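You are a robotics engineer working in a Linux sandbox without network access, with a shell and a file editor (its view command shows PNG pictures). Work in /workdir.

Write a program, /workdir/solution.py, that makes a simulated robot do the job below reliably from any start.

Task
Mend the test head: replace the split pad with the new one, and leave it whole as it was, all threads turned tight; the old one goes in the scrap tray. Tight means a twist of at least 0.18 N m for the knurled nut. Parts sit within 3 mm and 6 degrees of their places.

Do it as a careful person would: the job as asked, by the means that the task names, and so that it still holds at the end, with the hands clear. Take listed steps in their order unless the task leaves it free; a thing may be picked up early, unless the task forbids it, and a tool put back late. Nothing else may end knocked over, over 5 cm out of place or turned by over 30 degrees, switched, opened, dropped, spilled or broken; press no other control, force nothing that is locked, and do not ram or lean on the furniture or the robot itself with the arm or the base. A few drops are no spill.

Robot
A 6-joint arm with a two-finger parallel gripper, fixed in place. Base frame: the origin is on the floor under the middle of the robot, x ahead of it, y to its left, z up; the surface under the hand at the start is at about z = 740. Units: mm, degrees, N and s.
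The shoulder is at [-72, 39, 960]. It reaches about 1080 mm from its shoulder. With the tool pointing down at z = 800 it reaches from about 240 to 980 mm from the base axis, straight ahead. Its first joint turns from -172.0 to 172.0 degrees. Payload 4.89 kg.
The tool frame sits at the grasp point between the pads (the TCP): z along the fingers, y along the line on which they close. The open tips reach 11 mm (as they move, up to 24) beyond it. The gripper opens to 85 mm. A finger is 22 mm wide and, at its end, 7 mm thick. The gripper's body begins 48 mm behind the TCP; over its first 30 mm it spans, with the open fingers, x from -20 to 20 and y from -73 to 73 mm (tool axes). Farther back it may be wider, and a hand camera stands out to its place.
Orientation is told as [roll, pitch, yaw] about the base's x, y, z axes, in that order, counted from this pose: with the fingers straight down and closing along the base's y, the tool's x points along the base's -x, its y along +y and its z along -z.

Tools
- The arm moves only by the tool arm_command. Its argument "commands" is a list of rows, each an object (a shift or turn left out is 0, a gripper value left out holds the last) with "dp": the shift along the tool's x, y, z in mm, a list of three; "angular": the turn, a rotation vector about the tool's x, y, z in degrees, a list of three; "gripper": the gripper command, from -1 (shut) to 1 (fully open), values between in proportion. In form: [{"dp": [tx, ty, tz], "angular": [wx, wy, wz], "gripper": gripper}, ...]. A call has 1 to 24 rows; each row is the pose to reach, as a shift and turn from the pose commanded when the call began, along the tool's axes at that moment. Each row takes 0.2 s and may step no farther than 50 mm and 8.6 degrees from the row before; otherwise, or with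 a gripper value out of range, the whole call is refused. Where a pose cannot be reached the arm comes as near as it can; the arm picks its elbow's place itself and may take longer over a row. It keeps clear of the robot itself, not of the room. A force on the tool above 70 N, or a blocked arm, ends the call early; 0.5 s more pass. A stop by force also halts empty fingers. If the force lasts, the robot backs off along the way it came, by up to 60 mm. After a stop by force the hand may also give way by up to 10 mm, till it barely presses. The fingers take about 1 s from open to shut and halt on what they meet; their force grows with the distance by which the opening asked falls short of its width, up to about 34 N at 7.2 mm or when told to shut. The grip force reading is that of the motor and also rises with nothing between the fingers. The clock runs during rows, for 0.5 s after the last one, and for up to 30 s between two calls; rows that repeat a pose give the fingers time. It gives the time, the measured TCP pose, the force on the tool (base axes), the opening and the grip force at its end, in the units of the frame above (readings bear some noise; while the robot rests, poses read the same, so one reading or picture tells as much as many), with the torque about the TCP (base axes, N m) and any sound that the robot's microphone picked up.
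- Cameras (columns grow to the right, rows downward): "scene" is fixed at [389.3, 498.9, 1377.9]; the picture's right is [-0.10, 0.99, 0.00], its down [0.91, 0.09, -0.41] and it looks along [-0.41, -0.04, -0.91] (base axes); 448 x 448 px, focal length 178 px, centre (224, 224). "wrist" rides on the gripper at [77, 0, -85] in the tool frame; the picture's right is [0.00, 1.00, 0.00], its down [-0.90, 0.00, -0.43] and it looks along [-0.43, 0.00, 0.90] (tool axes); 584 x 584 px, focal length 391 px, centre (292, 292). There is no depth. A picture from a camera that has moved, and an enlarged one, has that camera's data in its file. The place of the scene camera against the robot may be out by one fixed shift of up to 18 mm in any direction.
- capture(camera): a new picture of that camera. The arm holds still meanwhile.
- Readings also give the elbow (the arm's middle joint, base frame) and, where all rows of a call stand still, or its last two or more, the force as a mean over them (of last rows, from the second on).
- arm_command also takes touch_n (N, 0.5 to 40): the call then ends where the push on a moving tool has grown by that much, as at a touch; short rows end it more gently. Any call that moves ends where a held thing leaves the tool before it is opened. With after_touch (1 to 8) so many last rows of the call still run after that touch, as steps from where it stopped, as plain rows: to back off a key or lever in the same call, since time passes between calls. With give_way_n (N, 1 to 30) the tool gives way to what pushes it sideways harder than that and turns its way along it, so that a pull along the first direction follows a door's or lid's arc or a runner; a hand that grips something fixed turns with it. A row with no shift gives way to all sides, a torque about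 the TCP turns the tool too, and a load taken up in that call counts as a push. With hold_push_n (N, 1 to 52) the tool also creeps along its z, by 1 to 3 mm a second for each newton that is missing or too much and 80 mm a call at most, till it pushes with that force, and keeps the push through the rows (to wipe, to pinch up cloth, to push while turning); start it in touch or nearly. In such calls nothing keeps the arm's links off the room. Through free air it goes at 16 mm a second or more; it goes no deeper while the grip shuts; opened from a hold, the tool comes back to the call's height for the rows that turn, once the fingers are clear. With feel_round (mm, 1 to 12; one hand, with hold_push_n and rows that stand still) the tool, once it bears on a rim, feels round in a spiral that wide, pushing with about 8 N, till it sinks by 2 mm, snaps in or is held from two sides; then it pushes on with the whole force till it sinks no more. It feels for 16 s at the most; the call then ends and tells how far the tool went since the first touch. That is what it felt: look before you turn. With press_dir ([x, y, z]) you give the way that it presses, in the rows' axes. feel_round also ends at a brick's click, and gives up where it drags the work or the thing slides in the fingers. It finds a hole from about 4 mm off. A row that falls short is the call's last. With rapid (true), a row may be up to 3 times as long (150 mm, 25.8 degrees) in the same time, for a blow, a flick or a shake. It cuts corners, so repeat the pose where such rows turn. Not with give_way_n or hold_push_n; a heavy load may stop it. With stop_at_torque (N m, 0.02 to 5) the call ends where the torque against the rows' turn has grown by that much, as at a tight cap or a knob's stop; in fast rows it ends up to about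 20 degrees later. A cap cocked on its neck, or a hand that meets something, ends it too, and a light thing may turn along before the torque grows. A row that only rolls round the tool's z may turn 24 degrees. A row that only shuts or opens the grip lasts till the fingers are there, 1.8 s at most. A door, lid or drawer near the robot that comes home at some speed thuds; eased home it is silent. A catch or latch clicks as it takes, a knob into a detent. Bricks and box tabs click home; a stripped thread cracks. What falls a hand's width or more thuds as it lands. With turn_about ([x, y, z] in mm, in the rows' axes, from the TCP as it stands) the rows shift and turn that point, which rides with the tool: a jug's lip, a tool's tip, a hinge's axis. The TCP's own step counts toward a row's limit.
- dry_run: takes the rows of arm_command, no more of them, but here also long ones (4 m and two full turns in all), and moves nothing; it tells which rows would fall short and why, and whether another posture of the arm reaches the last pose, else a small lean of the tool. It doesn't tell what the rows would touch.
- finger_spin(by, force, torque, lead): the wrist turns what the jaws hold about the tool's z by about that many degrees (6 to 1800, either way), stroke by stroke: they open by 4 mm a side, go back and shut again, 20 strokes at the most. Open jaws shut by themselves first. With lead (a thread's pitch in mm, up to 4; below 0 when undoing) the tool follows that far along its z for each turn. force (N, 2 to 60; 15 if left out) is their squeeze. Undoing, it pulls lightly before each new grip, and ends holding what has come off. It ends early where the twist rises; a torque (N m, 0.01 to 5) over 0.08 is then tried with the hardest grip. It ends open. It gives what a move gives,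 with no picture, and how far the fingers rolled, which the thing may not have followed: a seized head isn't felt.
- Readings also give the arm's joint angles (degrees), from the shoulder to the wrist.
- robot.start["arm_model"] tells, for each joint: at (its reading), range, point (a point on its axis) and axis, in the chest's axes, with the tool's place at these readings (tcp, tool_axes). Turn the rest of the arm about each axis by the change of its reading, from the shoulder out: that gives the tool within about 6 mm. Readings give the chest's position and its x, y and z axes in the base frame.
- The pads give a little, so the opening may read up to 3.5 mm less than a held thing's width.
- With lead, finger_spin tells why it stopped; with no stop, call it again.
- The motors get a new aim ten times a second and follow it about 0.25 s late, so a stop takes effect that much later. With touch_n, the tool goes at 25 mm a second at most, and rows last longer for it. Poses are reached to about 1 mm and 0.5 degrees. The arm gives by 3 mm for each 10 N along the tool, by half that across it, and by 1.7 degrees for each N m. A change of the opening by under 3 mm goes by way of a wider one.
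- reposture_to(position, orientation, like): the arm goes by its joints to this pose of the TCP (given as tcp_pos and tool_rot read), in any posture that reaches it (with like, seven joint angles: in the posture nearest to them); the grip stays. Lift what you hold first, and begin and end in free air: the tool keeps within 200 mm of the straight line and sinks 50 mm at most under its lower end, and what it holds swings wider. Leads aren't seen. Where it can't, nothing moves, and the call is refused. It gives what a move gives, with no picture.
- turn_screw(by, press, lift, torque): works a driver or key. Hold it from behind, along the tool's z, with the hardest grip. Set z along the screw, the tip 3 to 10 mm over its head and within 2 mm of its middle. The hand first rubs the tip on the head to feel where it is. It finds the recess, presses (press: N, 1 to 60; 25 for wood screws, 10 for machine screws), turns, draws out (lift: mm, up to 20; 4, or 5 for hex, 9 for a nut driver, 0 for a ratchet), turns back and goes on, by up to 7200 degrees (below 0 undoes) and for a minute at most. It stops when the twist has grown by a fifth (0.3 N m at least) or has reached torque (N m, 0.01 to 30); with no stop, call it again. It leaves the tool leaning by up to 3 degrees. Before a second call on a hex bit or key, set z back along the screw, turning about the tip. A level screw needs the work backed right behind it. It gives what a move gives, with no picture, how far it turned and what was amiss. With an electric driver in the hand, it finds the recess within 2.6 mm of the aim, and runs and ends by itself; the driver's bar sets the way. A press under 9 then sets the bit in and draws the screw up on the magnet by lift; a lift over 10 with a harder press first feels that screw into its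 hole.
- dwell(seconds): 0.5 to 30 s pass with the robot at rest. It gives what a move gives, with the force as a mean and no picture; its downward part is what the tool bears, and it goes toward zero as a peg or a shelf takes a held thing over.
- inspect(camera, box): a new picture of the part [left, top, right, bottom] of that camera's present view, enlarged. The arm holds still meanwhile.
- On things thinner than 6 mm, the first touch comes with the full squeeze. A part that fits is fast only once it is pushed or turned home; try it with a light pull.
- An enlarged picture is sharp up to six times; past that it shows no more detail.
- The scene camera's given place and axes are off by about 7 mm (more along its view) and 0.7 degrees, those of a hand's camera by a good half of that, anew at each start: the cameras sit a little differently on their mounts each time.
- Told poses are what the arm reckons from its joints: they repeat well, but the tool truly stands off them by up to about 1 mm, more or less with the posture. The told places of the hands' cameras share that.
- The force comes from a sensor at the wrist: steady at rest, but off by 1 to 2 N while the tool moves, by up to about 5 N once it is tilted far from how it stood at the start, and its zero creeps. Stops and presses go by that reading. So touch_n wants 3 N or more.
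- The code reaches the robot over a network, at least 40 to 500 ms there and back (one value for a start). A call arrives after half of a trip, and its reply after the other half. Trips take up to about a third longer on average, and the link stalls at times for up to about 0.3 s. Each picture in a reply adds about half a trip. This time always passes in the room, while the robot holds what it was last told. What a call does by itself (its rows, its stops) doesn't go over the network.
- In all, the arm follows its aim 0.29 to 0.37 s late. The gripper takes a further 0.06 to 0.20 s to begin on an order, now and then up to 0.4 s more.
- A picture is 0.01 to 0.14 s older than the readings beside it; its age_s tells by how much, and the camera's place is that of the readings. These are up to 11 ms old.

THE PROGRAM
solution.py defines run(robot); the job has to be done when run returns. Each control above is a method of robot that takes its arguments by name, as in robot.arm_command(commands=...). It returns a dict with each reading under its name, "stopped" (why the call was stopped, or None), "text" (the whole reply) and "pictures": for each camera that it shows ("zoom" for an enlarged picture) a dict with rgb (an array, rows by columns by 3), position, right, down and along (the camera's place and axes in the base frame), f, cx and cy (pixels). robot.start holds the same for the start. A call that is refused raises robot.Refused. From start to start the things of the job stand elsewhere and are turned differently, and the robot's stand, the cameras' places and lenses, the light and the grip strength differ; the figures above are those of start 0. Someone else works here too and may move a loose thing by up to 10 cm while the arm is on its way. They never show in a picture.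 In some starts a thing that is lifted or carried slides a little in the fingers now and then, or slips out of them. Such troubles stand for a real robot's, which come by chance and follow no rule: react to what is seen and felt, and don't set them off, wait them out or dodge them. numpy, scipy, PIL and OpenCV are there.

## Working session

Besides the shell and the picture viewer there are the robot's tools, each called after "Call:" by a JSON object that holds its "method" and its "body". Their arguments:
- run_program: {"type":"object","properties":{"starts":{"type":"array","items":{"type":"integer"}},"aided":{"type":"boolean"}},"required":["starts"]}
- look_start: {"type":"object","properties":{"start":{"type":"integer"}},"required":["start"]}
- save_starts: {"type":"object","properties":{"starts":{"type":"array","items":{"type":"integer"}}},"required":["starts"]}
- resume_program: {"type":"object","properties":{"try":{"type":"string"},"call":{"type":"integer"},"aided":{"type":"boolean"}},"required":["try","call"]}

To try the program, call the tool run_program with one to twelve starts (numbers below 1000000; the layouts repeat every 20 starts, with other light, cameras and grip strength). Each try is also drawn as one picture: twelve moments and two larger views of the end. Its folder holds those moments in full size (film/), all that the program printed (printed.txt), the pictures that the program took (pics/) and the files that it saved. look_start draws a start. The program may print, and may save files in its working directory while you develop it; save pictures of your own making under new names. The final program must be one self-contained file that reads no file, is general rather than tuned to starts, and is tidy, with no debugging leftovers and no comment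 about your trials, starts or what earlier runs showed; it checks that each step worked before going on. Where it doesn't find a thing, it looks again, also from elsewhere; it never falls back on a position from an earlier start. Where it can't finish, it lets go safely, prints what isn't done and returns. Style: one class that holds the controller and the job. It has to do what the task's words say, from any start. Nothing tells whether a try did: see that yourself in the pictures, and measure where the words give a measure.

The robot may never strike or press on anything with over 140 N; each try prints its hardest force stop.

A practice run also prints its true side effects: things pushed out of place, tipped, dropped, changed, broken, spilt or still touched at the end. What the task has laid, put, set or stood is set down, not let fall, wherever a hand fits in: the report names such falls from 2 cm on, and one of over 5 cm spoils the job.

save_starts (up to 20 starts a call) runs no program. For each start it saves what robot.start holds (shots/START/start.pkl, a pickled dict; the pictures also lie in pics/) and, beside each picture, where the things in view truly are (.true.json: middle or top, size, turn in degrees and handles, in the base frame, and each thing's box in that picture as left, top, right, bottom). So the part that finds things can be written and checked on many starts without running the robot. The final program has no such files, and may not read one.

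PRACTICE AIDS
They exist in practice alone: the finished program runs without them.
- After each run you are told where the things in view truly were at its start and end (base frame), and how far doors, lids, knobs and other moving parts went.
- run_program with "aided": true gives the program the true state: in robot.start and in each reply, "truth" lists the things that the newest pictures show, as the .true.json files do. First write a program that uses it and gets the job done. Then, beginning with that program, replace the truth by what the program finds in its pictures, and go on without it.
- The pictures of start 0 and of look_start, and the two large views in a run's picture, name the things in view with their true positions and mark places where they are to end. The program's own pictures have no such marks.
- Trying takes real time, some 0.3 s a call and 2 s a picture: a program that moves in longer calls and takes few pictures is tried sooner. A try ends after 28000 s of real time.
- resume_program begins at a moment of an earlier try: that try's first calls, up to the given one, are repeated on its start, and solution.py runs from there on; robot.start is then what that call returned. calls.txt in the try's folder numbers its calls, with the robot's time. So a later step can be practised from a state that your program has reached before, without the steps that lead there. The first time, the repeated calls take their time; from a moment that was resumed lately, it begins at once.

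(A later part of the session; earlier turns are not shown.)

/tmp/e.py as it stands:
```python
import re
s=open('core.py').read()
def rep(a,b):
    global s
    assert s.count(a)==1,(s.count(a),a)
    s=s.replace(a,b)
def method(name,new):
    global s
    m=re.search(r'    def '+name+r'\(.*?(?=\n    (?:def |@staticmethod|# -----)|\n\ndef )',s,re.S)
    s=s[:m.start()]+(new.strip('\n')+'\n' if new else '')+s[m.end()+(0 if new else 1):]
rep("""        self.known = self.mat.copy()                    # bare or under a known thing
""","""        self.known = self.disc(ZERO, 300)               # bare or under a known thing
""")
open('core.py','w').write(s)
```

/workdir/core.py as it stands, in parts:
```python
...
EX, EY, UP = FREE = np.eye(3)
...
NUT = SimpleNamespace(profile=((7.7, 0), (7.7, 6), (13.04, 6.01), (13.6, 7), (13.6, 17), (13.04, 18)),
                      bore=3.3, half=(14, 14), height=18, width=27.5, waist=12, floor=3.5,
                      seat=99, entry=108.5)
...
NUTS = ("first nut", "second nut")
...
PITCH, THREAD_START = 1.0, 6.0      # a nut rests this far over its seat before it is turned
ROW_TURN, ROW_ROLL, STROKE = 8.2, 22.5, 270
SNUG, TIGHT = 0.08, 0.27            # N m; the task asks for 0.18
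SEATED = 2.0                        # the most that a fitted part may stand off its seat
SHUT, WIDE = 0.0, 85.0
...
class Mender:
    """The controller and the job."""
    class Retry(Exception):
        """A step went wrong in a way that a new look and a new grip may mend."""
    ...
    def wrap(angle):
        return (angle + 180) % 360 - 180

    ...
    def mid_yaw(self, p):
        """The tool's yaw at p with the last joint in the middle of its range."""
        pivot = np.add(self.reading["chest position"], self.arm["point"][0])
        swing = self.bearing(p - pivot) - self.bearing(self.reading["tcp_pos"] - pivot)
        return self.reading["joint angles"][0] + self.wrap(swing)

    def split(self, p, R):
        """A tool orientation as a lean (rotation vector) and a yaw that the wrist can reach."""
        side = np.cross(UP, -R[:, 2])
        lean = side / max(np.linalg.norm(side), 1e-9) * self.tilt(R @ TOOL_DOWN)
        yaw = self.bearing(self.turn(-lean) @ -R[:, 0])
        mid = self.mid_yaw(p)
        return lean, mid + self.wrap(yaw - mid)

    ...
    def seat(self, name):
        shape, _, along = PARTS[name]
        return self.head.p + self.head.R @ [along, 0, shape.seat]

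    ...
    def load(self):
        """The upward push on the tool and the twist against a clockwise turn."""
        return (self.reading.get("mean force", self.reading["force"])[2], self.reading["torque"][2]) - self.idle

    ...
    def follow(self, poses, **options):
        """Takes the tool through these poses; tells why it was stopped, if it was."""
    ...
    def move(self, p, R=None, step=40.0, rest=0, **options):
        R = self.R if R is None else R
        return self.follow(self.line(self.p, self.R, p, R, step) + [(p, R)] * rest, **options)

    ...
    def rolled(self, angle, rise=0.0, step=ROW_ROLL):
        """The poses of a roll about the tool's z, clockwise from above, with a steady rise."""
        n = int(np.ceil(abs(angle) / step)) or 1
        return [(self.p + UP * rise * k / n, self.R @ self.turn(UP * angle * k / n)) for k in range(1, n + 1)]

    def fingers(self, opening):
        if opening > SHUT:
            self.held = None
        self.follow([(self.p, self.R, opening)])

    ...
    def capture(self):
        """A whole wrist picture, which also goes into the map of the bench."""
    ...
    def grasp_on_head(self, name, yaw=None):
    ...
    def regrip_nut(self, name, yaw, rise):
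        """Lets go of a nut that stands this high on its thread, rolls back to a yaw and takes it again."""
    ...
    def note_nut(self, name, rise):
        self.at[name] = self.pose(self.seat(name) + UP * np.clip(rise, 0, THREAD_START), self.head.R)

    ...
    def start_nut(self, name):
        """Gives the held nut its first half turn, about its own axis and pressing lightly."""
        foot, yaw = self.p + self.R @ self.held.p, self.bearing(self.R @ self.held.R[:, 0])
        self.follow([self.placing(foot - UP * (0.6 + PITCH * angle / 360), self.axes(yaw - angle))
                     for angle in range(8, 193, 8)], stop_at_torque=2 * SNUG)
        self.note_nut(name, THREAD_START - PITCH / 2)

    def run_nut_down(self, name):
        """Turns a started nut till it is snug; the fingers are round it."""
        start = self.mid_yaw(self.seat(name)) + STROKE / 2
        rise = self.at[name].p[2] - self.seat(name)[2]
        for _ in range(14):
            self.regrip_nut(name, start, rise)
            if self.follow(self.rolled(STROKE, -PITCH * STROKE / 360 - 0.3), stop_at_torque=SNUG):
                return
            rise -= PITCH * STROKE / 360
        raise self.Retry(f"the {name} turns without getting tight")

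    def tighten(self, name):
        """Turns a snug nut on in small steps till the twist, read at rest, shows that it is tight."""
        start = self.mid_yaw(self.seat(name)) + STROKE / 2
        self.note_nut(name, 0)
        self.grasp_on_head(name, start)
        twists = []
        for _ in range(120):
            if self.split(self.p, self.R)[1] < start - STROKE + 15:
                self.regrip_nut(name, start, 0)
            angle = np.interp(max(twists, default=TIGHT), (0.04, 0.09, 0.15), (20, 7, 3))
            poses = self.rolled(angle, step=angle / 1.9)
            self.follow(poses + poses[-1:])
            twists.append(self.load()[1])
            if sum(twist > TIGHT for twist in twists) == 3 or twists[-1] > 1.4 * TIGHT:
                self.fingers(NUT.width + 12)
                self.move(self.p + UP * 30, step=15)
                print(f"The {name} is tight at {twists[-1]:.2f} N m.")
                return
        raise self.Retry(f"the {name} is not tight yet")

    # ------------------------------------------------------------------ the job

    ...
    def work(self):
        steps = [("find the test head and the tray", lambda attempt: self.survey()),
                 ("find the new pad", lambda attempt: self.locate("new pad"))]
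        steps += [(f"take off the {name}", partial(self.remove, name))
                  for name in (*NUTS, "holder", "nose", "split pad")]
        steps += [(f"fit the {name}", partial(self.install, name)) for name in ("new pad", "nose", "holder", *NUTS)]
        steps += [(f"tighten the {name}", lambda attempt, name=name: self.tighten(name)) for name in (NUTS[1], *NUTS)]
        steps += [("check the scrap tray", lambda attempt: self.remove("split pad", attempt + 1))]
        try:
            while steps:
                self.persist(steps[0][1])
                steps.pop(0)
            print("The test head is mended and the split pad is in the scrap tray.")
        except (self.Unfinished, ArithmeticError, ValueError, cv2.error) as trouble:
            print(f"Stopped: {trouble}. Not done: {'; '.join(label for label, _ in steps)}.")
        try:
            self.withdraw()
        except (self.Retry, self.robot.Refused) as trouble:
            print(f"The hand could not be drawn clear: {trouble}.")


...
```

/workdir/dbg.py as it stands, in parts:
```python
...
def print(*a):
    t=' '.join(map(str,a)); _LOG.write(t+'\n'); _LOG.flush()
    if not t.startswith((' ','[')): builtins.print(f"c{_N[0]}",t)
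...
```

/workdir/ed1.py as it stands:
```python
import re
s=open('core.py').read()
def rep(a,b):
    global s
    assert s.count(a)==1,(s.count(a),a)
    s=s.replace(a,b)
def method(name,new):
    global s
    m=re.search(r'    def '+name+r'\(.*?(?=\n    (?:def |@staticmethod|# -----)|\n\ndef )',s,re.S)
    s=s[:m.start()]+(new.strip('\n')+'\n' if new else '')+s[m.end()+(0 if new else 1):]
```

```bash
cd /workdir && cat ed1.py - > /tmp/e.py <<'EOF'
rep("""SNUG, TIGHT = 0.08, 0.27            # N m; the task asks for 0.18
""","""SNUG, TIGHT = 0.15, 0.27            # N m; the task asks for 0.18
EASE = 140                          # a snug nut turned back this far just rests on the holder
""")
rep("stop_at_torque=2 * SNUG","stop_at_torque=SNUG")
method('run_nut_down','''
    def run_nut_down(self, name):
        """Turns a started nut till it is snug twice running, then eases it so that the holder lies level."""
        start = self.mid_yaw(self.seat(name)) + STROKE / 2
        rise, snug = self.at[name].p[2] - self.seat(name)[2], 0
        for _ in range(16):
            self.regrip_nut(name, start, rise)
            stopped = self.follow(self.rolled(STROKE, -PITCH * STROKE / 360 - 0.3), stop_at_torque=SNUG)
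            rise, snug = rise - PITCH * STROKE / 360, snug + 1 if stopped else 0
            if snug == 2:
                self.regrip_nut(name, start - STROKE, 0)
                self.follow(self.rolled(-EASE, PITCH * EASE / 360))
                return
        raise self.Retry(f"the {name} turns without getting tight")
''')
method('tighten','''
    def tighten(self, name):
        """Turns a seated nut on in small steps till the twist, read at rest, keeps showing that it is tight."""
        start = self.mid_yaw(self.seat(name)) + STROKE / 2
        self.note_nut(name, 0)
        self.grasp_on_head(name, start)
        twists = []
        for _ in range(120):
            if self.split(self.p, self.R)[1] < start - STROKE + 15:
                self.regrip_nut(name, start, 0)
            poses = self.rolled(5 if twists else 8, step=4.5)
            self.follow(poses + poses[-1:])
            if self.load()[1] > TIGHT:
                twists.append(self.load()[1])
            if len(twists) == 8:
                self.fingers(NUT.width + 12)
                self.move(self.p + UP * 30, step=15)
                print(f"The {name} is tight at {np.median(twists):.2f} N m.")
                return
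        raise self.Retry(f"the {name} is not tight yet")
''')
rep("for name in (NUTS[1], *NUTS)]","for name in NUTS]")
open('core.py','w').write(s)
EOF
python3 /tmp/e.py
cat > post.py <<'EOF'

_work=Mender.work
def work(m):
    _work(m)
    def yaw(name):
        tr=m.robot.capture(camera='wrist')['truth']; s=m.seat(name)
        return [t['yaw'] for t in tr if 'nut' in t['name'] and np.linalg.norm(np.array(t['centre'])[:2]-s[:2])<10][0]
    for name in NUTS[::-1]:
        m.note_nut(name,0); m.grasp_on_head(name); tw=[]; y=yaw(name)
        for _ in range(9):
            poses=m.rolled(-1.5,step=0.8); m.follow(poses+poses[-1:]); tw.append(-m.load()[1])
        print(name[:3],'undo',' '.join(f"{100*t:.0f}" for t in tw),'moved',m.wrap(yaw(name)-y)); m.fingers(40); m.move(m.p+UP*30,step=15)
Mender.work=work
EOF
cat core.py dbg.py post.py > solution.py
```

```text
(no output)
```

Call:
{"method": "run_program", "body": {"starts": [40,41,42,43,44,45,46,47,48,49,50,51], "aided": true}}

```text
start 40: the program ran to its end; ended at 784 s after 363 calls; force stops 0; side effects: none; picture: runs/036_start40/film.png
truly, at the start (base frame, mm): new pad middle [355.0, 533.0, 752.0], turned -57.0 degrees; pad holder middle [228.0, 685.0, 834.0], turned 0.0 degrees; scrap top [461.0, 643.0, 744.0], turned -172.0 degrees; scrap tray middle [461.0, 643.0, 753.0], turned -172.0 degrees
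truly, at the end (base frame, mm): backing ring middle [228.0, 685.0, 816.0], turned 0.0 degrees; new pad middle [228.0, 684.0, 832.0], turned -50.0 degrees; pad holder middle [228.0, 684.0, 834.0], turned 0.0 degrees; centring nose middle [228.0, 685.0, 855.0], turned 1.0 degrees; knurled nut middle [175.0, 685.0, 847.0], turned 137.0 degrees; knurled nut middle [281.0, 685.0, 848.0], turned 156.0 degrees; split pad middle [461.0, 643.0, 756.0], turned 0.0 degrees; scrap top [461.0, 643.0, 744.0], turned -172.0 degrees; leaflet middle [270.0, 890.0, 873.0], turned 13.0 degrees; scrap tray middle [461.0, 643.0, 753.0], turned -172.0 degrees
c91 Trying again: the holder slipped out of the fingers.
c297 The first nut is tight at 0.34 N m.
c324 The second nut is tight at 0.36 N m.
c329 The test head is mended and the split pad is in the scrap tray.
c345 sec undo -4 6 10 17 25 28 38 21 31 moved 3.0
c361 fir undo 7 18 22 26 18 31 23 25 34 moved 5.0

start 41: the program ran to its end; ended at 804 s after 365 calls; force stops 0; side effects: none; picture: runs/036_start41/film.png
truly, at the start (base frame, mm): new pad middle [389.0, 584.0, 752.0], turned -18.0 degrees; pad holder middle [328.0, 685.0, 834.0], turned 0.0 degrees; centring nose middle [328.0, 685.0, 855.0], turned 0.0 degrees; knurled nut middle [275.0, 685.0, 848.0], turned 0.0 degrees; knurled nut middle [381.0, 685.0, 848.0], turned 0.0 degrees; scrap top [585.0, 657.0, 744.0], turned 103.0 degrees
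truly, at the end (base frame, mm): new pad middle [328.0, 684.0, 832.0], turned -17.0 degrees; pad holder middle [328.0, 684.0, 834.0], turned 0.0 degrees; centring nose middle [328.0, 685.0, 855.0], turned 0.0 degrees; knurled nut middle [275.0, 685.0, 847.0], turned 142.0 degrees; knurled nut middle [381.0, 685.0, 848.0], turned 160.0 degrees; split pad middle [585.0, 658.0, 756.0], turned 0.0 degrees; scrap top [585.0, 657.0, 744.0], turned 103.0 degrees; leaflet middle [245.0, 919.0, 873.0], turned 5.0 degrees; scrap tray middle [585.0, 657.0, 753.0], turned 103.0 degrees
c295 The first nut is tight at 0.34 N m.
c326 The second nut is tight at 0.34 N m.
c331 The test head is mended and the split pad is in the scrap tray.
c347 sec undo 12 14 21 28 32 30 33 27 27 moved 5.0
c363 fir undo 35 40 33 22 40 38 21 25 38 moved 11.0

start 42: the program ran to its end; ended at 832 s after 358 calls; force stops 0; side effects: none; picture: runs/036_start42/film.png
truly, at the start (base frame, mm): new pad middle [624.0, 470.0, 752.0], turned 176.0 degrees; pad holder middle [378.0, 635.0, 834.0], turned 0.0 degrees; scrap top [547.0, 674.0, 744.0], turned -44.0 degrees
truly, at the end (base frame, mm): new pad middle [378.0, 634.0, 832.0], turned 176.0 degrees; pad holder middle [377.0, 634.0, 834.0], turned 0.0 degrees; centring nose middle [378.0, 635.0, 855.0], turned 0.0 degrees; knurled nut middle [325.0, 635.0, 847.0], turned 132.0 degrees; split pad middle [547.0, 674.0, 756.0], turned 0.0 degrees; scrap top [547.0, 674.0, 744.0], turned -44.0 degrees; scrap tray middle [547.0, 674.0, 753.0], turned -44.0 degrees; leaflet middle [294.0, 930.0, 873.0], turned 8.0 degrees
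c290 The first nut is tight at 0.35 N m.
c319 The second nut is tight at 0.41 N m.
c324 The test head is mended and the split pad is in the scrap tray.
c340 sec undo 8 14 25 27 25 36 30 36 24 moved 7.0
c356 fir undo 37 35 28 34 32 25 28 22 9 moved 4.0

start 43: the program ran to its end; ended at 828 s after 365 calls; force stops 0; side effects: none; picture: runs/036_start43/film.png
truly, at the start (base frame, mm): new pad middle [465.0, 478.0, 752.0], turned -133.0 degrees; pad holder middle [278.0, 535.0, 834.0], turned 0.0 degrees; centring nose middle [278.0, 535.0, 855.0], turned 0.0 degrees; knurled nut middle [225.0, 535.0, 848.0], turned 0.0 degrees; knurled nut middle [331.0, 535.0, 848.0], turned 0.0 degrees; split pad middle [278.0, 535.0, 832.0], turned 0.0 degrees; scrap top [498.0, 595.0, 744.0], turned 0.0 degrees
truly, at the end (base frame, mm): new pad middle [278.0, 534.0, 832.0], turned -133.0 degrees; pad holder middle [277.0, 534.0, 834.0], turned 0.0 degrees; centring nose middle [278.0, 535.0, 855.0], turned 0.0 degrees; knurled nut middle [225.0, 535.0, 847.0], turned 129.0 degrees; knurled nut middle [331.0, 535.0, 848.0], turned 173.0 degrees; split pad middle [499.0, 596.0, 756.0], turned 0.0 degrees; scrap top [498.0, 595.0, 744.0], turned 0.0 degrees; scrap tray middle [498.0, 595.0, 753.0], turned 0.0 degrees; leaflet middle [339.0, 874.0, 873.0], turned -3.0 degrees
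c217 Trying again: the second nut is no longer where it was seen.
c298 The first nut is tight at 0.32 N m.
c326 The second nut is tight at 0.38 N m.
c331 The test head is mended and the split pad is in the scrap tray.
c347 sec undo 10 17 15 20 24 27 7 27 15 moved 6.0
c363 fir undo 14 9 10 -3 8 14 13 11 25 moved 1.0

start 44: the program ran to its end; ended at 895 s after 367 calls; force stops 0; side effects: none; picture: runs/036_start44/film.png
truly, at the start (base frame, mm): backing ring middle [328.0, 635.0, 816.0], turned 0.0 degrees; new pad middle [302.0, 495.0, 752.0], turned 90.0 degrees; pad holder middle [328.0, 635.0, 834.0], turned 0.0 degrees; centring nose middle [328.0, 635.0, 855.0], turned 0.0 degrees; knurled nut middle [275.0, 635.0, 848.0], turned 0.0 degrees; knurled nut middle [381.0, 635.0, 848.0], turned 0.0 degrees; split pad middle [328.0, 635.0, 832.0], turned 0.0 degrees; scrap top [522.0, 570.0, 744.0], turned 71.0 degrees
truly, at the end (base frame, mm): new pad middle [328.0, 634.0, 832.0], turned 91.0 degrees; pad holder middle [328.0, 634.0, 834.0], turned 0.0 degrees; centring nose middle [328.0, 635.0, 855.0], turned 0.0 degrees; knurled nut middle [275.0, 635.0, 847.0], turned 126.0 degrees; split pad middle [522.0, 570.0, 756.0], turned 0.0 degrees; scrap top [522.0, 570.0, 744.0], turned 71.0 degrees; scrap tray middle [522.0, 570.0, 753.0], turned 71.0 degrees; leaflet middle [440.0, 882.0, 873.0], turned -16.0 degrees
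c143 Trying again: the nose is no longer where it was seen.
c298 The first nut is tight at 0.43 N m.
c328 The second nut is tight at 0.36 N m.
c333 The test head is mended and the split pad is in the scrap tray.
c349 sec undo 12 16 19 31 26 17 31 19 31 moved 5.0
c365 fir undo 39 23 40 32 31 28 27 23 19 moved 4.0

start 45: the program ran to its end; ended at 811 s after 361 calls; force stops 0; side effects: none; picture: runs/036_start45/film.png
truly, at the start (base frame, mm): new pad middle [470.0, 524.0, 752.0], turned -93.0 degrees; pad holder middle [328.0, 635.0, 834.0], turned 0.0 degrees; knurled nut middle [275.0, 635.0, 848.0], turned 0.0 degrees; scrap top [479.0, 669.0, 744.0], turned 82.0 degrees
truly, at the end (base frame, mm): new pad middle [328.0, 635.0, 832.0], turned -92.0 degrees; pad holder middle [327.0, 634.0, 834.0], turned 0.0 degrees; knurled nut middle [275.0, 635.0, 847.0], turned 133.0 degrees; knurled nut middle [381.0, 635.0, 848.0], turned 169.0 degrees; split pad middle [479.0, 669.0, 756.0], turned 0.0 degrees; scrap top [479.0, 669.0, 744.0], turned 82.0 degrees; scrap tray middle [479.0, 669.0, 753.0], turned 82.0 degrees; leaflet middle [459.0, 1000.0, 873.0], turned 2.0 degrees
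c292 The first nut is tight at 0.40 N m.
c322 The second nut is tight at 0.34 N m.
c327 The test head is mended and the split pad is in the scrap tray.
c343 sec undo -0 11 17 26 25 35 37 28 9 moved 7.0
c359 fir undo 27 27 23 25 22 20 6 11 9 moved 2.0

start 46: the program ran to its end; ended at 929 s after 357 calls; force stops 0; side effects: none; picture: runs/036_start46/film.png
truly, at the start (base frame, mm): new pad middle [461.0, 695.0, 752.0], turned 50.0 degrees; pad holder middle [278.0, 735.0, 834.0], turned 0.0 degrees; centring nose middle [278.0, 735.0, 855.0], turned 0.0 degrees; knurled nut middle [225.0, 735.0, 848.0], turned 0.0 degrees; knurled nut middle [331.0, 735.0, 848.0], turned 0.0 degrees; scrap top [498.0, 795.0, 744.0], turned 0.0 degrees
truly, at the end (base frame, mm): backing ring middle [278.0, 735.0, 816.0], turned 0.0 degrees; new pad middle [278.0, 735.0, 832.0], turned 49.0 degrees; pad holder middle [277.0, 734.0, 834.0], turned 0.0 degrees; centring nose middle [278.0, 735.0, 855.0], turned 0.0 degrees; knurled nut middle [225.0, 735.0, 847.0], turned 130.0 degrees; knurled nut middle [331.0, 735.0, 848.0], turned 173.0 degrees; split pad middle [498.0, 795.0, 756.0], turned 0.0 degrees; scrap top [498.0, 795.0, 744.0], turned 0.0 degrees; leaflet middle [169.0, 931.0, 873.0], turned 17.0 degrees; scrap tray middle [498.0, 795.0, 753.0], turned 0.0 degrees
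c292 The first nut is tight at 0.40 N m.
c318 The second nut is tight at 0.31 N m.
c323 The test head is mended and the split pad is in the scrap tray.
c339 sec undo 13 8 22 23 22 22 21 16 11 moved 8.0
c355 fir undo 21 17 12 12 8 5 -1 13 18 moved 2.0

start 47: the program ran to its end; ended at 893 s after 369 calls; force stops 0; side effects: none; picture: runs/036_start47/film.png
truly, at the start (base frame, mm): new pad middle [362.0, 539.0, 752.0], turned -152.0 degrees; pad holder middle [328.0, 735.0, 834.0], turned 0.0 degrees; centring nose middle [328.0, 735.0, 855.0], turned 0.0 degrees; knurled nut middle [275.0, 735.0, 848.0], turned 0.0 degrees; knurled nut middle [381.0, 735.0, 848.0], turned 0.0 degrees; split pad middle [328.0, 735.0, 832.0], turned 0.0 degrees; scrap top [548.0, 795.0, 744.0], turned 0.0 degrees
truly, at the end (base frame, mm): backing ring middle [328.0, 735.0, 816.0], turned 0.0 degrees; new pad middle [328.0, 734.0, 832.0], turned -152.0 degrees; pad holder middle [328.0, 734.0, 834.0], turned 0.0 degrees; centring nose middle [328.0, 735.0, 855.0], turned 0.0 degrees; knurled nut middle [275.0, 735.0, 847.0], turned 138.0 degrees; knurled nut middle [381.0, 735.0, 848.0], turned 155.0 degrees; split pad middle [547.0, 795.0, 756.0], turned 3.0 degrees; scrap top [548.0, 795.0, 744.0], turned 0.0 degrees; leaflet middle [251.0, 947.0, 873.0], turned -5.0 degrees; scrap tray middle [548.0, 795.0, 753.0], turned 0.0 degrees
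c303 The first nut is tight at 0.37 N m.
c330 The second nut is tight at 0.37 N m.
c335 The test head is mended and the split pad is in the scrap tray.
c351 sec undo 1 8 9 23 30 28 35 37 25 moved 5.0
c367 fir undo 6 11 18 18 32 31 34 42 42 moved 4.0

start 48: the program ran to its end; ended at 771 s after 359 calls; force stops 0; side effects: none; picture: runs/036_start48/film.png
truly, at the start (base frame, mm): pad holder middle [378.0, 685.0, 834.0], turned 0.0 degrees; centring nose middle [378.0, 685.0, 855.0], turned 0.0 degrees; knurled nut middle [325.0, 685.0, 848.0], turned 0.0 degrees; knurled nut middle [431.0, 685.0, 848.0], turned 0.0 degrees; split pad middle [378.0, 685.0, 832.0], turned 0.0 degrees; scrap top [598.0, 745.0, 744.0], turned 0.0 degrees
truly, at the end (base frame, mm): new pad middle [378.0, 684.0, 832.0], turned -1.0 degrees; pad holder middle [377.0, 684.0, 834.0], turned 0.0 degrees; centring nose middle [378.0, 685.0, 855.0], turned 0.0 degrees; knurled nut middle [325.0, 685.0, 847.0], turned 135.0 degrees; split pad middle [596.0, 745.0, 756.0], turned 3.0 degrees; scrap top [598.0, 745.0, 744.0], turned 0.0 degrees; leaflet middle [373.0, 993.0, 873.0], turned -2.0 degrees; scrap tray middle [598.0, 745.0, 753.0], turned 0.0 degrees
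c290 The first nut is tight at 0.37 N m.
c320 The second nut is tight at 0.39 N m.
c325 The test head is mended and the split pad is in the scrap tray.
c341 sec undo 9 15 17 25 19 38 34 42 38 moved 5.0
c357 fir undo 30 32 27 28 29 34 27 21 32 moved 7.0

start 49: the program ran to its end; ended at 894 s after 369 calls; force stops 0; side effects: none; picture: runs/036_start49/film.png
truly, at the start (base frame, mm): backing ring middle [328.0, 685.0, 816.0], turned 0.0 degrees; new pad middle [446.0, 554.0, 752.0], turned -120.0 degrees; pad holder middle [328.0, 685.0, 834.0], turned 0.0 degrees; centring nose middle [328.0, 685.0, 855.0], turned 0.0 degrees; knurled nut middle [275.0, 685.0, 848.0], turned 0.0 degrees; knurled nut middle [381.0, 685.0, 848.0], turned 0.0 degrees; split pad middle [328.0, 685.0, 832.0], turned 0.0 degrees; scrap top [567.0, 607.0, 744.0], turned 167.0 degrees; scrap tray middle [567.0, 607.0, 753.0], turned 167.0 degrees
truly, at the end (base frame, mm): backing ring middle [328.0, 685.0, 816.0], turned 0.0 degrees; new pad middle [328.0, 684.0, 832.0], turned -120.0 degrees; pad holder middle [328.0, 684.0, 834.0], turned 0.0 degrees; centring nose middle [328.0, 685.0, 855.0], turned 1.0 degrees; knurled nut middle [275.0, 685.0, 847.0], turned 134.0 degrees; knurled nut middle [381.0, 685.0, 848.0], turned 162.0 degrees; split pad middle [568.0, 608.0, 756.0], turned 0.0 degrees; scrap top [567.0, 607.0, 744.0], turned 167.0 degrees; leaflet middle [365.0, 994.0, 873.0], turned -6.0 degrees; scrap tray middle [567.0, 607.0, 753.0], turned 167.0 degrees
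c143 Trying again: the nose is no longer where it was seen.
c303 The first nut is tight at 0.35 N m.
c330 The second nut is tight at 0.31 N m.
c335 The test head is mended and the split pad is in the scrap tray.
c351 sec undo -5 16 18 21 16 31 24 27 17 moved 5.0
c367 fir undo 26 26 21 28 25 28 21 20 19 moved 4.0

start 50: the program ran to its end; ended at 810 s after 380 calls; force stops 0; side effects: none; picture: runs/036_start50/film.png
truly, at the start (base frame, mm): new pad middle [179.0, 771.0, 752.0], turned 24.0 degrees; pad holder middle [178.0, 685.0, 834.0], turned 0.0 degrees; centring nose middle [178.0, 685.0, 855.0], turned 0.0 degrees; knurled nut middle [125.0, 685.0, 848.0], turned 0.0 degrees; knurled nut middle [231.0, 685.0, 848.0], turned 0.0 degrees; split pad middle [178.0, 685.0, 832.0], turned 0.0 degrees; scrap top [410.0, 643.0, 744.0], turned -130.0 degrees
truly, at the end (base frame, mm): new pad middle [178.0, 685.0, 832.0], turned 35.0 degrees; pad holder middle [177.0, 684.0, 834.0], turned 0.0 degrees; centring nose middle [178.0, 685.0, 855.0], turned 19.0 degrees; knurled nut middle [125.0, 685.0, 847.0], turned 127.0 degrees; knurled nut middle [231.0, 685.0, 848.0], turned 169.0 degrees; split pad middle [410.0, 643.0, 756.0], turned 0.0 degrees; scrap top [410.0, 643.0, 744.0], turned -130.0 degrees; leaflet middle [143.0, 935.0, 873.0], turned -4.0 degrees; scrap tray middle [410.0, 643.0, 753.0], turned -130.0 degrees
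c147 Trying again: the nose is no longer where it was seen.
c309 The first nut is tight at 0.34 N m.
c341 The second nut is tight at 0.33 N m.
c346 The test head is mended and the split pad is in the scrap tray.
c362 sec undo 7 12 20 23 27 31 25 28 21 moved 7.0
c378 fir undo 13 16 15 8 8 2 5 -4 8 moved 1.0

start 51: the program ran to its end; ended at 794 s after 357 calls; force stops 0; side effects: none; picture: runs/036_start51/film.png
truly, at the start (base frame, mm): backing ring middle [278.0, 685.0, 816.0], turned 0.0 degrees; new pad middle [363.0, 869.0, 752.0], turned 79.0 degrees; pad holder middle [278.0, 685.0, 834.0], turned 0.0 degrees; centring nose middle [278.0, 685.0, 855.0], turned 0.0 degrees; knurled nut middle [225.0, 685.0, 848.0], turned 0.0 degrees; knurled nut middle [331.0, 685.0, 848.0], turned 0.0 degrees; split pad middle [278.0, 685.0, 832.0], turned 0.0 degrees; scrap top [455.0, 628.0, 744.0], turned 97.0 degrees
truly, at the end (base frame, mm): new pad middle [278.0, 685.0, 832.0], turned 79.0 degrees; pad holder middle [277.0, 684.0, 834.0], turned 0.0 degrees; centring nose middle [278.0, 685.0, 855.0], turned 0.0 degrees; knurled nut middle [225.0, 685.0, 847.0], turned 133.0 degrees; knurled nut middle [331.0, 685.0, 847.0], turned 146.0 degrees; split pad middle [455.0, 628.0, 756.0], turned 0.0 degrees; scrap top [455.0, 628.0, 744.0], turned 97.0 degrees; scrap tray middle [455.0, 628.0, 753.0], turned 97.0 degrees; leaflet middle [359.0, 1039.0, 873.0], turned 5.0 degrees
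c289 The first nut is tight at 0.36 N m.
c318 The second nut is tight at 0.40 N m.
c323 The test head is mended and the split pad is in the scrap tray.
c339 sec undo 10 16 13 18 27 25 16 34 29 moved 5.0
c355 fir undo 21 20 8 5 6 4 14 19 31 moved 2.0
```

```bash
cd /workdir && sed -i 's/if len(twists) == 8:/if len(twists) == 13:/' core.py && cp core.py core_v7.py && sed -n 478,952p core.py
```

```text
    @staticmethod
    def coloured(view, colour):
        low, high = np.transpose(COLOURS[colour])
        return ((view.hsv >= low) & (view.hsv <= high)).all(-1).astype(np.uint8) & view.open

    def balance(self, view):
        """Takes the camera's colour cast from the bench mat."""
        mat = (np.abs(view.hsv[..., 0] - 168) < 32) & (view.hsv[..., 1] > 0.15) & (view.hsv[..., 2] > 0.25)
        if mat.mean() > 0.1:
            gain = MAT_TINT / np.median(view.rgb[mat], axis=0)
            self.gain = (gain / gain[1]).astype(np.float32)

    def capture(self):
        """A whole wrist picture, which also goes into the map of the bench."""
        view = self.develop(self.robot.capture(camera="wrist")["pictures"]["wrist"])
        if self.held:
            self.hide(view, view.tool, self.hull(PARTS[self.held.name][0], self.held))
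        pixels = self.project(view, np.dstack([self.grid, np.full(self.mat.shape, self.bench)]))
        seen = self.sample(cv2.erode(view.open, np.ones((9, 9)), borderValue=0), pixels) > 0
        self.bare[seen] = self.sample(cv2.medianBlur(self.coloured(view, "mat"), 5), pixels)[seen] > 0
        self.mat |= cv2.morphologyEx(self.bare.astype(np.uint8), cv2.MORPH_OPEN, np.ones((5, 5))) > 0
        self.chart()
        return view

    def zoom(self, point, radius):
        """An enlarged wrist picture of what lies within radius of a point."""
        start, (p, R) = self.first_view, self.measured()
        as_at_start = start.tool.p + start.tool.R @ R.T @ (point - p)
        size = len(start.rgb)
        half = int(np.clip(radius * start.f / max((as_at_start - start.p) @ start.R[:, 2], 1), size / 12, size / 2))
        u, v = (int(c) for c in np.clip(self.project(start, as_at_start), half, size - half))
        reply = self.robot.inspect(camera="wrist", box=[u - half, v - half, u + half, v + half])
        return self.develop(reply["pictures"]["zoom"])

    def look_from(self, point, height, yaw=None):
        """Brings the camera about this high over a point, which then shows clear of the fingers."""
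        R = self.axes(self.easy_yaw(point) if yaw is None else yaw) @ TOOL_DOWN
        p = point - R[:, 0] * (77 - 0.2 * height) + UP * (height - 85)
        safe = self.grid[self.indoors > 140]
        p[:2] = safe[np.linalg.norm(safe - p[:2], axis=1).argmin()]
        opening = None if self.held else WIDE
        while self.hand_room([(p, R)], opening) < 15 and p[2] < self.bench + 330:
            p = p + UP * 15
        self.travel(self.within_reach(p, R), R, opening)

    def easy_yaw(self, p):
        """The yaw nearest to the present one that leaves the wrist some play at p."""
        mid = self.mid_yaw(p)
        return np.clip(self.split(self.p, self.R)[1], mid - STROKE / 2, mid + STROKE / 2)

    # ------------------------------------------------------------------ fitting outlines

    @staticmethod
    def inside(shape, points):
        x, y, z = np.moveaxis(points, -1, 0)
        within = (z > 0.05) & (z < shape.height - 0.05)
        if shape.profile:
            radii, heights = np.transpose(shape.profile)
            r = np.hypot(x, y)
            return within & (r > shape.bore + 0.05) & (r < np.interp(z, heights, radii) - 0.05)
        for along, radius in shape.holes:
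            within &= np.hypot(x - along, y) > radius + 0.05
        return within & (np.abs(x) < shape.half[0] - 0.05) & (np.abs(y) < shape.half[1] - 0.05)

    @staticmethod
    def curves(shape, eye):
        """Rows of point and tangent along a shape's creases and along its contour as seen from eye."""
        def circle(x, radius, z):
            a = np.linspace(0, 2 * np.pi, int(20 + 2 * radius), endpoint=False)
            return np.c_[x + radius * np.cos(a), radius * np.sin(a), z + 0 * a, -np.sin(a), np.cos(a), 0 * a]

        def segment(a, b, spacing):
            way = np.subtract(b, a)
            length = np.linalg.norm(way)
            t = np.arange(spacing / 2, length, spacing)[:, None] / length
            return np.c_[a + t * way, np.tile(way / length, (len(t), 1))]

        if not shape.profile:
            corners = np.array(CORNERS + CORNERS[:1]) * shape.half
            return np.vstack([curve for z in (0, shape.height) for curve in
                              [circle(x, radius, z) for x, radius in shape.holes]
                              + [segment((*a, z), (*b, z), 3) for a, b in zip(corners, corners[1:])]])
        profile = np.array([(shape.bore, 0), *shape.profile, (shape.bore, shape.height)])
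        normals = np.diff(profile, axis=0)[:, ::-1] * (1, -1)
        normals /= np.linalg.norm(normals, axis=1, keepdims=True)
        found = [circle(0, shape.bore, 0), circle(0, shape.bore, shape.height)]
        for (r, z), (r2, z2), below, above in zip(profile[1:], profile[2:], normals, normals[1:]):
            ring = circle(0, r, z)
            sight = np.c_[ring[:, :2] @ eye[:2] / r - r, eye[2] - ring[:, 2]]
            found.append(ring[(below @ above < 0.8) | ((sight @ below) * (sight @ above) < 0)])
            graze = (r - above[1] * (eye[2] - z) / max(above[0], 1e-6)) / max(np.hypot(*eye[:2]), 1e-6)
            if above[0] > 0.1 and abs(graze) < 1:
                for a in np.arctan2(eye[1], eye[0]) + np.arccos(graze) * np.array([-1, 1]):
                    found.append(segment((r * np.cos(a), r * np.sin(a), z), (r2 * np.cos(a), r2 * np.sin(a), z2), 1.5))
        return np.vstack(found)

    def outline(self, view, model, pose):
        """The edge points and tangents of a model, a list of (shape, offset), that the view shows."""
        eye = pose.R.T @ (view.p - pose.p)
        rows = np.vstack([self.curves(shape, eye - offset) + np.r_[offset, 0, 0, 0] for shape, offset in model])
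        sight = eye - rows[:, :3]
        sight /= np.linalg.norm(sight, axis=1, keepdims=True)
        rays = rows[:, None, :3] + sight[:, None] * np.r_[0.4, 0.8, 1.4, 2:46:2][:, None]
        rows = rows[~np.any([self.inside(shape, rays - offset) for shape, offset in model], axis=(0, 2))]
        points, tangents = pose.p + rows[:, :3] @ pose.R.T, rows[:, 3:] @ pose.R.T
        shown = self.sample(view.open, self.project(view, points)[None])[0] > 0
        return points[shown], tangents[shown]

    def trace(self, view, points, tangents):
        pixels = self.project(view, points)
        normals = (self.project(view, points + 0.1 * tangents) - pixels)[:, ::-1] * (1, -1)
        return pixels, normals / np.maximum(np.linalg.norm(normals, axis=1, keepdims=True), 1e-9)

    @staticmethod
    def doubled(normals):
        nx, ny = normals.T
        return np.c_[nx * nx - ny * ny, 2 * nx * ny]

    def by_direction(self, values, normals):
        """The means of values along an outline, for each of four directions in which it runs."""
        doubled = self.doubled(normals)
        shares = np.maximum(np.c_[doubled, -doubled], 0) ** 2 + 0.02
        return values @ (shares / shares.sum(0))

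    def snap(self, view, pixels, normals, reach):
        """For each pixel, the offset along its normal to the likeliest edge, and that edge's weight."""
        steps = np.arange(-np.ceil(reach) - 3, np.ceil(reach) + 3.1, 0.5)
        across = pixels[:, None] + normals[:, None] * steps[:, None]
        along = (normals[:, ::-1] * (1, -1))[:, None]
        tones = np.mean([self.sample(view.tone, across + along * k) for k in (-1.5, 0, 1.5)], axis=0)
        slope = np.sqrt(((tones[:, 4:] - tones[:, :-4]) ** 2).mean(-1)) / 2
        left, mid, right, steps = slope[:, :-2], slope[:, 1:-1], slope[:, 2:], steps[3:-3]
        merit = ((mid >= left) & (mid > right)) * np.sqrt(mid) * mid / (mid + 2) * np.exp(-0.5 * (steps / reach) ** 2)
        best = np.arange(len(pixels)), merit.argmax(1)
        bend = np.minimum(left[best] + right[best] - 2 * mid[best], -1e-6)
        offsets = steps[best[1]] + np.clip(0.25 * (left[best] - right[best]) / bend, -0.5, 0.5)
        return offsets, (merit[best] > 0) * mid[best] ** 2 / (mid[best] ** 2 + 2.5)

    def gauge(self, view, model, pose, moves, turns, reach):
        """How far the picture's edges lie off a model's outline, and how each move and turn shifts it."""
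        points, tangents = self.outline(view, model, pose)
        if len(points) < 25:
            return None
        pixels, normals = self.trace(view, points, tangents)
        offsets, weights = self.snap(view, pixels, normals, reach)
        flows = list(moves) + [np.cross(np.radians(axis), points - pose.p) for axis in turns]
        slopes = [((self.project(view, points + 0.1 * flow) - pixels) * normals).sum(1) * 10 for flow in flows]
        edges = self.sample(view.edges, (pixels + normals * offsets[:, None])[None])[0]
        aligned = (edges * self.doubled(normals)).sum(1) > 0.85 * np.linalg.norm(edges, axis=1)
        return offsets, weights, np.transpose(slopes), normals, aligned

    def refine(self, views, model, pose, moves, turns, slack):
        """Draws the model onto the pictures' edges.

        Support is the share of its outline that is seen; clarity is that share in the worst direction.
        """
        scale = views[0].f / np.linalg.norm(pose.p - views[0].p)
        near = max(0.35 * scale, 1.2)
        for reach in np.maximum(slack * scale * np.array([1, 1, 0.7, 0.5, 0.35, 0.25, 0.25]), 1.5 * near):
            gauges = [self.gauge(view, model, pose, moves, turns, reach) for view in views]
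            if not all(gauges):
                return self.unseen(pose)
            offsets, weights, slopes, *_ = map(np.concatenate, zip(*gauges))
            change = np.zeros(slopes.shape[1])
            for spread in reach * np.array([1, 0.5, 0.3, 0.3]):
                w = weights / (1 + ((offsets - slopes @ change) / spread) ** 2) ** 2
                change = np.linalg.solve(slopes.T * w @ slopes + np.eye(len(change)) * 0.01 * scale ** 2,
                                         slopes.T @ (w * offsets))
            spin = change[len(moves):] @ np.reshape(turns, (-1, 3))
            pose = self.pose(pose.p + change[:len(moves)] @ np.array(moves), self.turn(spin) @ pose.R)
        fits = [weights * np.exp(-((offsets - slopes @ change) / near) ** 2) for offsets, weights, slopes, *_ in gauges]
        clarity = [self.by_direction(fit * aligned, normals).min() for fit, (*_, normals, aligned) in zip(fits, gauges)]
        return self.pose(pose.p, pose.R, support=np.concatenate(fits).mean(), clarity=np.mean(clarity))

    def unseen(self, pose):
        return self.pose(pose.p, pose.R, support=0.0, clarity=0.0)

    @staticmethod
    def evidence(pose):
        return pose.support + pose.clarity

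    def match(self, view, model, guesses, span, moves=(EX, EY), turns=()):
        """The model's best pose, sought within span of the guesses along the first two moves."""
        scale = view.f / np.linalg.norm(guesses[0].p - view.p)
        ticks = np.linspace(-span, span, 21)
        shifts = (ticks[:, None, None] * moves[0] + ticks[:, None] * moves[1]).reshape(-1, 3)
        field = cv2.GaussianBlur(view.edges, (0, 0), max(0.06 * span * scale, 1.2))
        rough = []
        for guess in guesses:
            points, tangents = self.outline(view, model, guess)
            if len(points) >= 25:
                normals = self.trace(view, points, tangents)[1]
                found = self.sample(field, self.project(view, points + shifts[:, None]))
                scores = self.by_direction(np.einsum("spk,pk->sp", found, self.doubled(normals)), normals)
                scores = np.sqrt(np.maximum(scores, 0)).mean(1)
                rough.append(self.pose(guess.p + shifts[scores.argmax()], guess.R, score=scores.max()))
        fine = [self.refine([view], model, pose, moves, turns, max(0.15 * span, 1.2))
                for pose in sorted(rough, key=lambda pose: -pose.score)[:3]]
        return max(fine, key=self.evidence, default=self.unseen(guesses[0]))

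    def match_part(self, view, name, *search):
        """As match, for one part, whose colour has to be there; steel may mirror the mat instead."""
        shape, colour, _ = PARTS[name]
        pose = self.match(view, [(shape, ZERO)], *search)
        if not pose.support or colour == "grey" and pose.support > 0.6:
            return pose
        pixels = self.project(view, self.outline(view, [(shape, ZERO)], pose)[0])
        body = cv2.fillConvexPoly(np.zeros_like(view.open), cv2.convexHull(pixels.astype(np.int32)), 1) & view.open
        return pose if (self.coloured(view, colour) & body).sum() > 0.3 * body.sum() else self.unseen(pose)

    def poses_on(self, shape, spot, tilts):
        """A part's poses on a spot, tipped by each of these tilts toward every side."""
        poses = []
        for tilt in tilts:
            for side in np.linspace(0, 360, int(16 * np.sin(np.radians(tilt)) ** 0.6) + 1, endpoint=False):
                for spin in (-8, -4, 0, 4, 8) if shape is HOLDER else (0,):
                    R = self.axes(side, tilt) @ self.axes(spin - side) @ spot.R
                    poses.append(self.pose(spot.p - (*(R[:2, 2] * shape.height / 2), self.lowest(shape, R)), R))
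        return poses

    def match_tipped(self, view, name, spot):
        """The part's best pose on or near a spot, whichever way up it lies or leans."""
        shape, sight = PARTS[name][0], (view.p - spot.p) / np.linalg.norm(view.p - spot.p)
        guesses = self.poses_on(shape, spot, (0, 12, 24, 36) if shape is HOLDER else np.linspace(0, 180, 9))
        return self.match_part(view, name, guesses, 12, (EX, EY, sight), FREE)

    def agree(self, views, name, guesses):
        """The part's pose, near one of the guesses, that several views bear out best."""
        model = [(PARTS[name][0], ZERO)]
        poses = [self.refine(views, model, guess, FREE, FREE, 3) for guess in guesses if guess.support]
        poses = [pose for pose in poses if not self.taken(name, pose)]
        return max(poses, key=self.evidence, default=self.unseen(guesses[0]))

    def patches(self, view, colour, height, least, most):
        """Patches of a colour, with mat or tray beside them, whose length and width lie between these."""
        mask = cv2.morphologyEx(self.coloured(view, colour), cv2.MORPH_OPEN, np.ones((3, 3)))
        mask = cv2.morphologyEx(mask, cv2.MORPH_CLOSE, np.ones((5, 5)))
        ground_colour, found = self.coloured(view, "mat") | self.coloured(view, "red"), []
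        inner = cv2.erode(view.open, np.ones((5, 5)), borderValue=0)
        for contour in cv2.findContours(mask, cv2.RETR_EXTERNAL, cv2.CHAIN_APPROX_SIMPLE)[0]:
            ground = self.cast(view, contour[:, 0], self.bench + height)[:, :2].astype(np.float32)
            middle, size, yaw = cv2.minAreaRect(ground)
            size, yaw = (size, yaw) if size[0] >= size[1] else (size[::-1], yaw + 90)
            cut_off = contour.min() == 0 or contour.max() == len(mask) - 1
            if cut_off or np.less(size, least).any() or np.greater(size, most).any():
                continue
            rim = cv2.drawContours(np.zeros_like(mask), [contour], 0, 1, 15) > mask
            if ground_colour[rim].mean() > 0.15 and cv2.contourArea(ground) > 0.3 * size[0] * size[1]:
                whole = self.sample(inner, contour).all()
                found.append(self.pose((*middle, self.bench), self.axes(yaw), size=size, whole=whole))
        return found

    # ------------------------------------------------------------------ finding things

    def search(self, point, near=True):
        """Whole pictures of the bench at a point, and then farther and farther round it."""
        point = np.r_[point[:2], self.bench]
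        if near:
            self.look_from(point, 260)
            yield self.capture()
        for radius, count, swing in ((0, 1, 40), (0, 1, -60), (210, 6, 0), (430, 10, 0)):
            for k in range(count):
                aim = point + self.axes(self.bearing(point) + 360 * k / count)[:, 0] * radius
                if 330 < np.linalg.norm(aim[:2]) < 1050:
                    self.look_from(aim, 370, self.mid_yaw(aim) + swing)
                    yield self.capture()

    @staticmethod
    def head_model(names):
        return [(PARTS[name][0], np.array([PARTS[name][2], 0, PARTS[name][0].seat], float)) for name in names]

    def rough_place(self):
        """Where the scene camera shows something blue amid the mat, or else a point ahead of the arm."""
        view = self.develop(self.robot.start["pictures"]["scene"])
        view.open[:] = 1
        blue, mat = self.coloured(view, "blue"), self.coloured(view, "mat")
        pixels = self.project(view, np.dstack([self.grid, np.full(self.mat.shape, self.bench + 40)]))
        blue, mat = (self.sample(mask.astype(np.float32), pixels) for mask in (blue & (view.hsv[..., 1] > 0.52), mat))
        merit = cv2.blur(blue, (25, 25)) * np.minimum(cv2.blur(mat, (100, 100)), 0.4) ** 3
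        merit[np.abs(np.linalg.norm(self.grid, axis=-1) - 680) > 300] = 0
        if merit.max() < 1e-3:
            return self.p * 680 / np.linalg.norm(self.p[:2])
        place = self.grid[np.unravel_index(merit.argmax(), merit.shape)]
        self.roomy |= self.disc(place, 160)
        self.chart()
        return place

    def find_head(self):
        model = self.head_model((*NUTS, "holder", "nose"))
        for view in self.search(self.rough_place(), near=False):
            self.balance(view)
            for patch in self.patches(view, "blue", 60, (115, 40), (300, 220)):
                guesses = [self.pose(patch.p, self.axes(yaw)) for yaw in range(-90, 90, 5)]
                head = self.match(view, model, guesses, 45, (EX, EY), (UP,))
                close = self.zoom(head.p + UP * HOLDER.seat, 95)
                sight = (close.p - head.p - UP * HOLDER.seat) / (close.p[2] - head.p[2] - HOLDER.seat)
                guesses = [self.pose(head.p + sight * rise, head.R) for rise in range(-30, 31, 6)]
                head = self.match(close, model, guesses, 10, (EX, EY, sight), (UP,))
                if head.support > 0.45:
                    return head
        raise self.Unfinished("the test head was not found")

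    def set_head(self, p, R):
        self.head, self.bench = self.pose(p, R), p[2]
        self.at.update({name: self.pose(self.seat(name), R) for name in PARTS if name != "new pad"})

    def calibrate(self):
        """Finds the head's exact pose and the camera's true mount, from seven views and one touch."""
        whole, rounds = self.head_model((*NUTS, "holder", "nose")), self.head_model((*NUTS, "nose"))
        sightings, levels = [], []
        for swing, along, height in ((0, 0, 260), (-120, -53, 180), (-120, 53, 180), (0, 65, 180),
                                     (0, -65, 180), (120, 53, 180), (120, -53, 180)):
            R = self.axes(self.mid_yaw(self.head.p) + swing) @ TOOL_DOWN
            p = self.head.p + self.head.R[:, 0] * along + R @ [15, 0, -height]
            self.travel(self.within_reach(p, R), R, WIDE)
            view = self.zoom(self.head.p + UP * NOSE.seat, 80)
            seen = self.match(view, whole, [self.head], 12, (EX, EY, UP), (UP,))
            if seen.support > 0.4:
                points, tangents = self.outline(view, rounds, seen)
                local = (points - seen.p) @ seen.R
                tops = local[:, 2] > NUT.seat + NUT.height - 0.1
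                pixels, normals = self.trace(view, points[tops], tangents[tops])
                offsets, weights = self.snap(view, pixels, normals, 3)
                sightings.append((view, local[tops], pixels + normals * offsets[:, None], normals * weights[:, None]))
                levels.append(seen.p[2])
        if len(sightings) < 5:
            raise self.Retry("the test head was not seen clearly")
        self.relate([view for view, *_ in sightings])
        self.adjust(sightings, np.median(levels))
        self.adjust(sightings, self.bench + self.feel_top(NUTS[0], 1.2))

    def feel_top(self, name, give):
        """Presses on a part of the head with shut fingers; tells how much higher than its seat it stands."""
        top = self.seat(name) + UP * (PARTS[name][0].height + self.tip(SHUT))
        self.travel(top + UP * 28, self.axes(self.easy_yaw(top)) @ TOOL_DOWN, SHUT)
        if not self.touch(top - UP * 19):
            raise self.Retry(f"the {name} was not felt where it was seen")
        self.move(self.p - UP * give, step=1.5, rest=1)
        felt = self.measured()[0][2] - top[2]
        self.move(self.p + UP * 22, step=11)
        return felt

    def relate(self, views):
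        """Finds how the told camera stands to the told tool: a rigid link and a shift in the base frame."""
        links = np.vstack([np.c_[EX, EY, -view.told.R] for view in views])
        fit = np.linalg.lstsq(links, np.concatenate([view.told.p - view.tool.p for view in views]), rcond=None)[0]
        self.shift = np.r_[fit[:2], 0]
        turns = Rotation.from_matrix([view.told.R.T @ view.tool.R for view in views])
        self.grip = self.pose(fit[2:], turns.mean().as_matrix())

    def adjust(self, sightings, bench):
        """Fits mount and head to the sighted edges, given the height of the bench."""
        def misses(x):
            edges = [((self.project(self.eye(view, x), (*x[6:8], bench) + local @ self.axes(x[8]).T) - pixels)
                      * normals).sum(1) for view, local, pixels, normals in sightings]
            return np.concatenate(edges + [x[:3] * 0.05])

        start = np.r_[self.mount, self.head.p[:2], self.bearing(self.head.R[:, 0])]
        fit = least_squares(misses, least_squares(misses, start).x, loss="cauchy", f_scale=0.6)
        if np.median(np.abs(fit.fun)) > 1.2:
            raise self.Retry("the views of the test head disagree")
        self.mount = fit.x[:6]
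        self.eye(self.first_view)
        self.set_head((*fit.x[6:8], bench), self.axes(fit.x[8]))

    def find_tray(self):
        for view in self.search((self.tray or self.head).p, near=bool(self.tray)):
            trays = self.patches(view, "red", TRAY_RIM - 2, (108, 88), (138, 120))
            if trays:
                self.tray = min(trays, key=lambda tray: np.linalg.norm(tray.p - self.head.p))
                return view
        raise self.Unfinished("the scrap tray was not found")

    def in_tray(self, p):
        return bool(self.tray) and (np.abs((p - self.tray.p) @ self.tray.R)[:2] < np.subtract(TRAY_HALF, 8)).all()

    def see_on_head(self, name):
        """The part's pose on its stud or None; one not plainly seated gets a second look from the side."""
        shape, seat, poses = PARTS[name][0], self.seat(name), []
        guesses = [self.pose(seat + UP * rise, self.head.R) for rise in np.arange(-1, shape.entry - shape.seat, 1.5)]
        yaw = self.easy_yaw(seat)
        for swing in (0, 75 if yaw < self.mid_yaw(seat) else -75):
            R = self.axes(yaw + swing) @ TOOL_DOWN
            self.travel(np.r_[seat[:2], self.bench + 165], R, WIDE)
            view = self.zoom(seat + UP * shape.height, shape.half[0] + 20)
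            if shape is HOLDER:                         # the pad and the nose stand in its middle hole
                self.hide(view, self.head, [self.axes(side)[:, 0] * 15 + UP * (shape.seat + z)
                                            for side in range(0, 360, 45) for z in (0, 30)])
            pose = self.match_part(view, name, guesses, 1.5, (R[:, 1], UP))
            if pose.support > 0.4:
                if abs(pose.p[2] - seat[2]) < SEATED:
                    return pose
                poses.append(pose)
        return max(poses, key=lambda pose: pose.support, default=None)

    def taken(self, name, pose):
        """Whether another round part is known to be where this one seems to be."""
        middles = {key: self.middle(PARTS[key][0], each) for key, each in {**self.at, name: pose}.items()}
        return any(np.linalg.norm(middle - middles[name]) < 15
                   for key, middle in middles.items() if key != name and "holder" not in (key, name))

    def see_lying(self, name, patch):
        """The part's likeliest pose at a patch of its colour, and whether it plainly stands upright there."""
        shape = PARTS[name][0]
        spot = self.pose(patch.p + UP * TRAY_FLOOR * self.in_tray(patch.p), patch.R)
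        view = self.zoom(self.middle(shape, spot), shape.half[0] + 22)
        upright, overturned = (self.match_part(view, name, self.poses_on(shape, spot, [tilt]), 12, (EX, EY), (UP,))
                               for tilt in (0, 180))
        if patch.whole and upright.clarity > 0.45 and (shape is HOLDER or upright.clarity > overturned.clarity):
            return upright, True
        return self.match_tipped(view, name, spot), False

    def look_round(self, point, height, radius):
        """Enlarged pictures of a point from three sides, as far as the arm gets there."""
        views = []
        for swing in (-110, 0, 110):
            self.look_from(point, height, self.mid_yaw(point) + swing)
            views.append(self.zoom(point, radius))
        return [view for view in views if (np.abs(self.project(view, point) / view.centre - 1) < 0.6).all()]

    def sightings(self, name):
        """Poses at which a loose part seems to lie, and whether each is beyond doubt.

        On the bench it is sought by its colour, on and against the head by its outline alone.
        """
        shape, colour, _ = PARTS[name]
        last = self.at.get(name, self.head).p
        sizes = ((100, 25), (155, 65)) if shape is HOLDER else ((12, 7), (52, 48))
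        for count, view in enumerate(self.search(last, near=name in self.at)):
            self.hide(view, self.head, [(a * x, b * y, z) for a, b in CORNERS for x, y, z in HEAD_HULL])
            for x, y, dx, dy, top in TRAY_BODY[1:] if colour == "grey" else ():     # a wall bears a white label
                self.hide(view, self.tray, [(x + a * dx, y + b * dy, z) for a, b in CORNERS for z in (0, top)])
            patches = [patch for patch in self.patches(view, colour, shape.height * 0.7, *sizes)
                       if not self.taken(name, patch)]
            doubtful = []
            for patch in sorted(patches, key=lambda patch: np.linalg.norm(patch.p - last))[:6]:
                pose, plain = self.see_lying(name, patch)
                if plain:
                    yield pose, True
                elif pose.clarity > 0.14 and self.evidence(pose) > 0.7:
                    doubtful.append(pose)
            for pose in sorted(doubtful, key=self.evidence, reverse=True)[:3]:
                yield pose, False
            if count == 2 and name in self.at:
                views = self.look_round(self.head.p + UP * 40, 280, 125)
                spots = [self.spot(self.pose(self.head.p + self.head.R @ (x, y, 0), self.head.R), name)
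                         for x in range(-100, 101, 20) for y in range(-60, 61, 20)]
                for each in views:
                    pose = self.agree(views, name, [self.match_tipped(each, name, spot) for spot in spots])
                    if self.evidence(pose) > 0.62:
                        yield pose, False

    def confirm(self, name, pose):
        """The true pose of a part that seems to lie at this one, or None if close looks don't bear it out."""
        shape = PARTS[name][0]
        middle = self.middle(shape, pose)
        views = self.look_round(middle, 220, shape.half[0] + 30)
        if len(views) < 2:
            return None
        spot = self.pose((*middle[:2], pose.p[2] + self.lowest(shape, pose.R)), self.axes(self.bearing(pose.R[:, 0])))
        pose = self.agree(views, name, [pose] + [self.match_tipped(view, name, spot) for view in views])
        return pose if self.evidence(pose) > 0.7 else None

    def locate(self, name):
        """Looks for a part where it was last known and then all round, and notes its pose."""
        last = self.at.get(name, self.head)
        pose = self.see_on_head(name) if last.p[2] > self.bench + 60 else None
        for seen, plain in () if pose else self.sightings(name):
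            pose = seen if plain else self.confirm(name, seen)
            if pose:
                break
        if not pose:
            raise self.Unfinished(f"the {name} was not found")
        if name == "holder" and pose.R[:, 0] @ last.R[:, 0] < 0:
```

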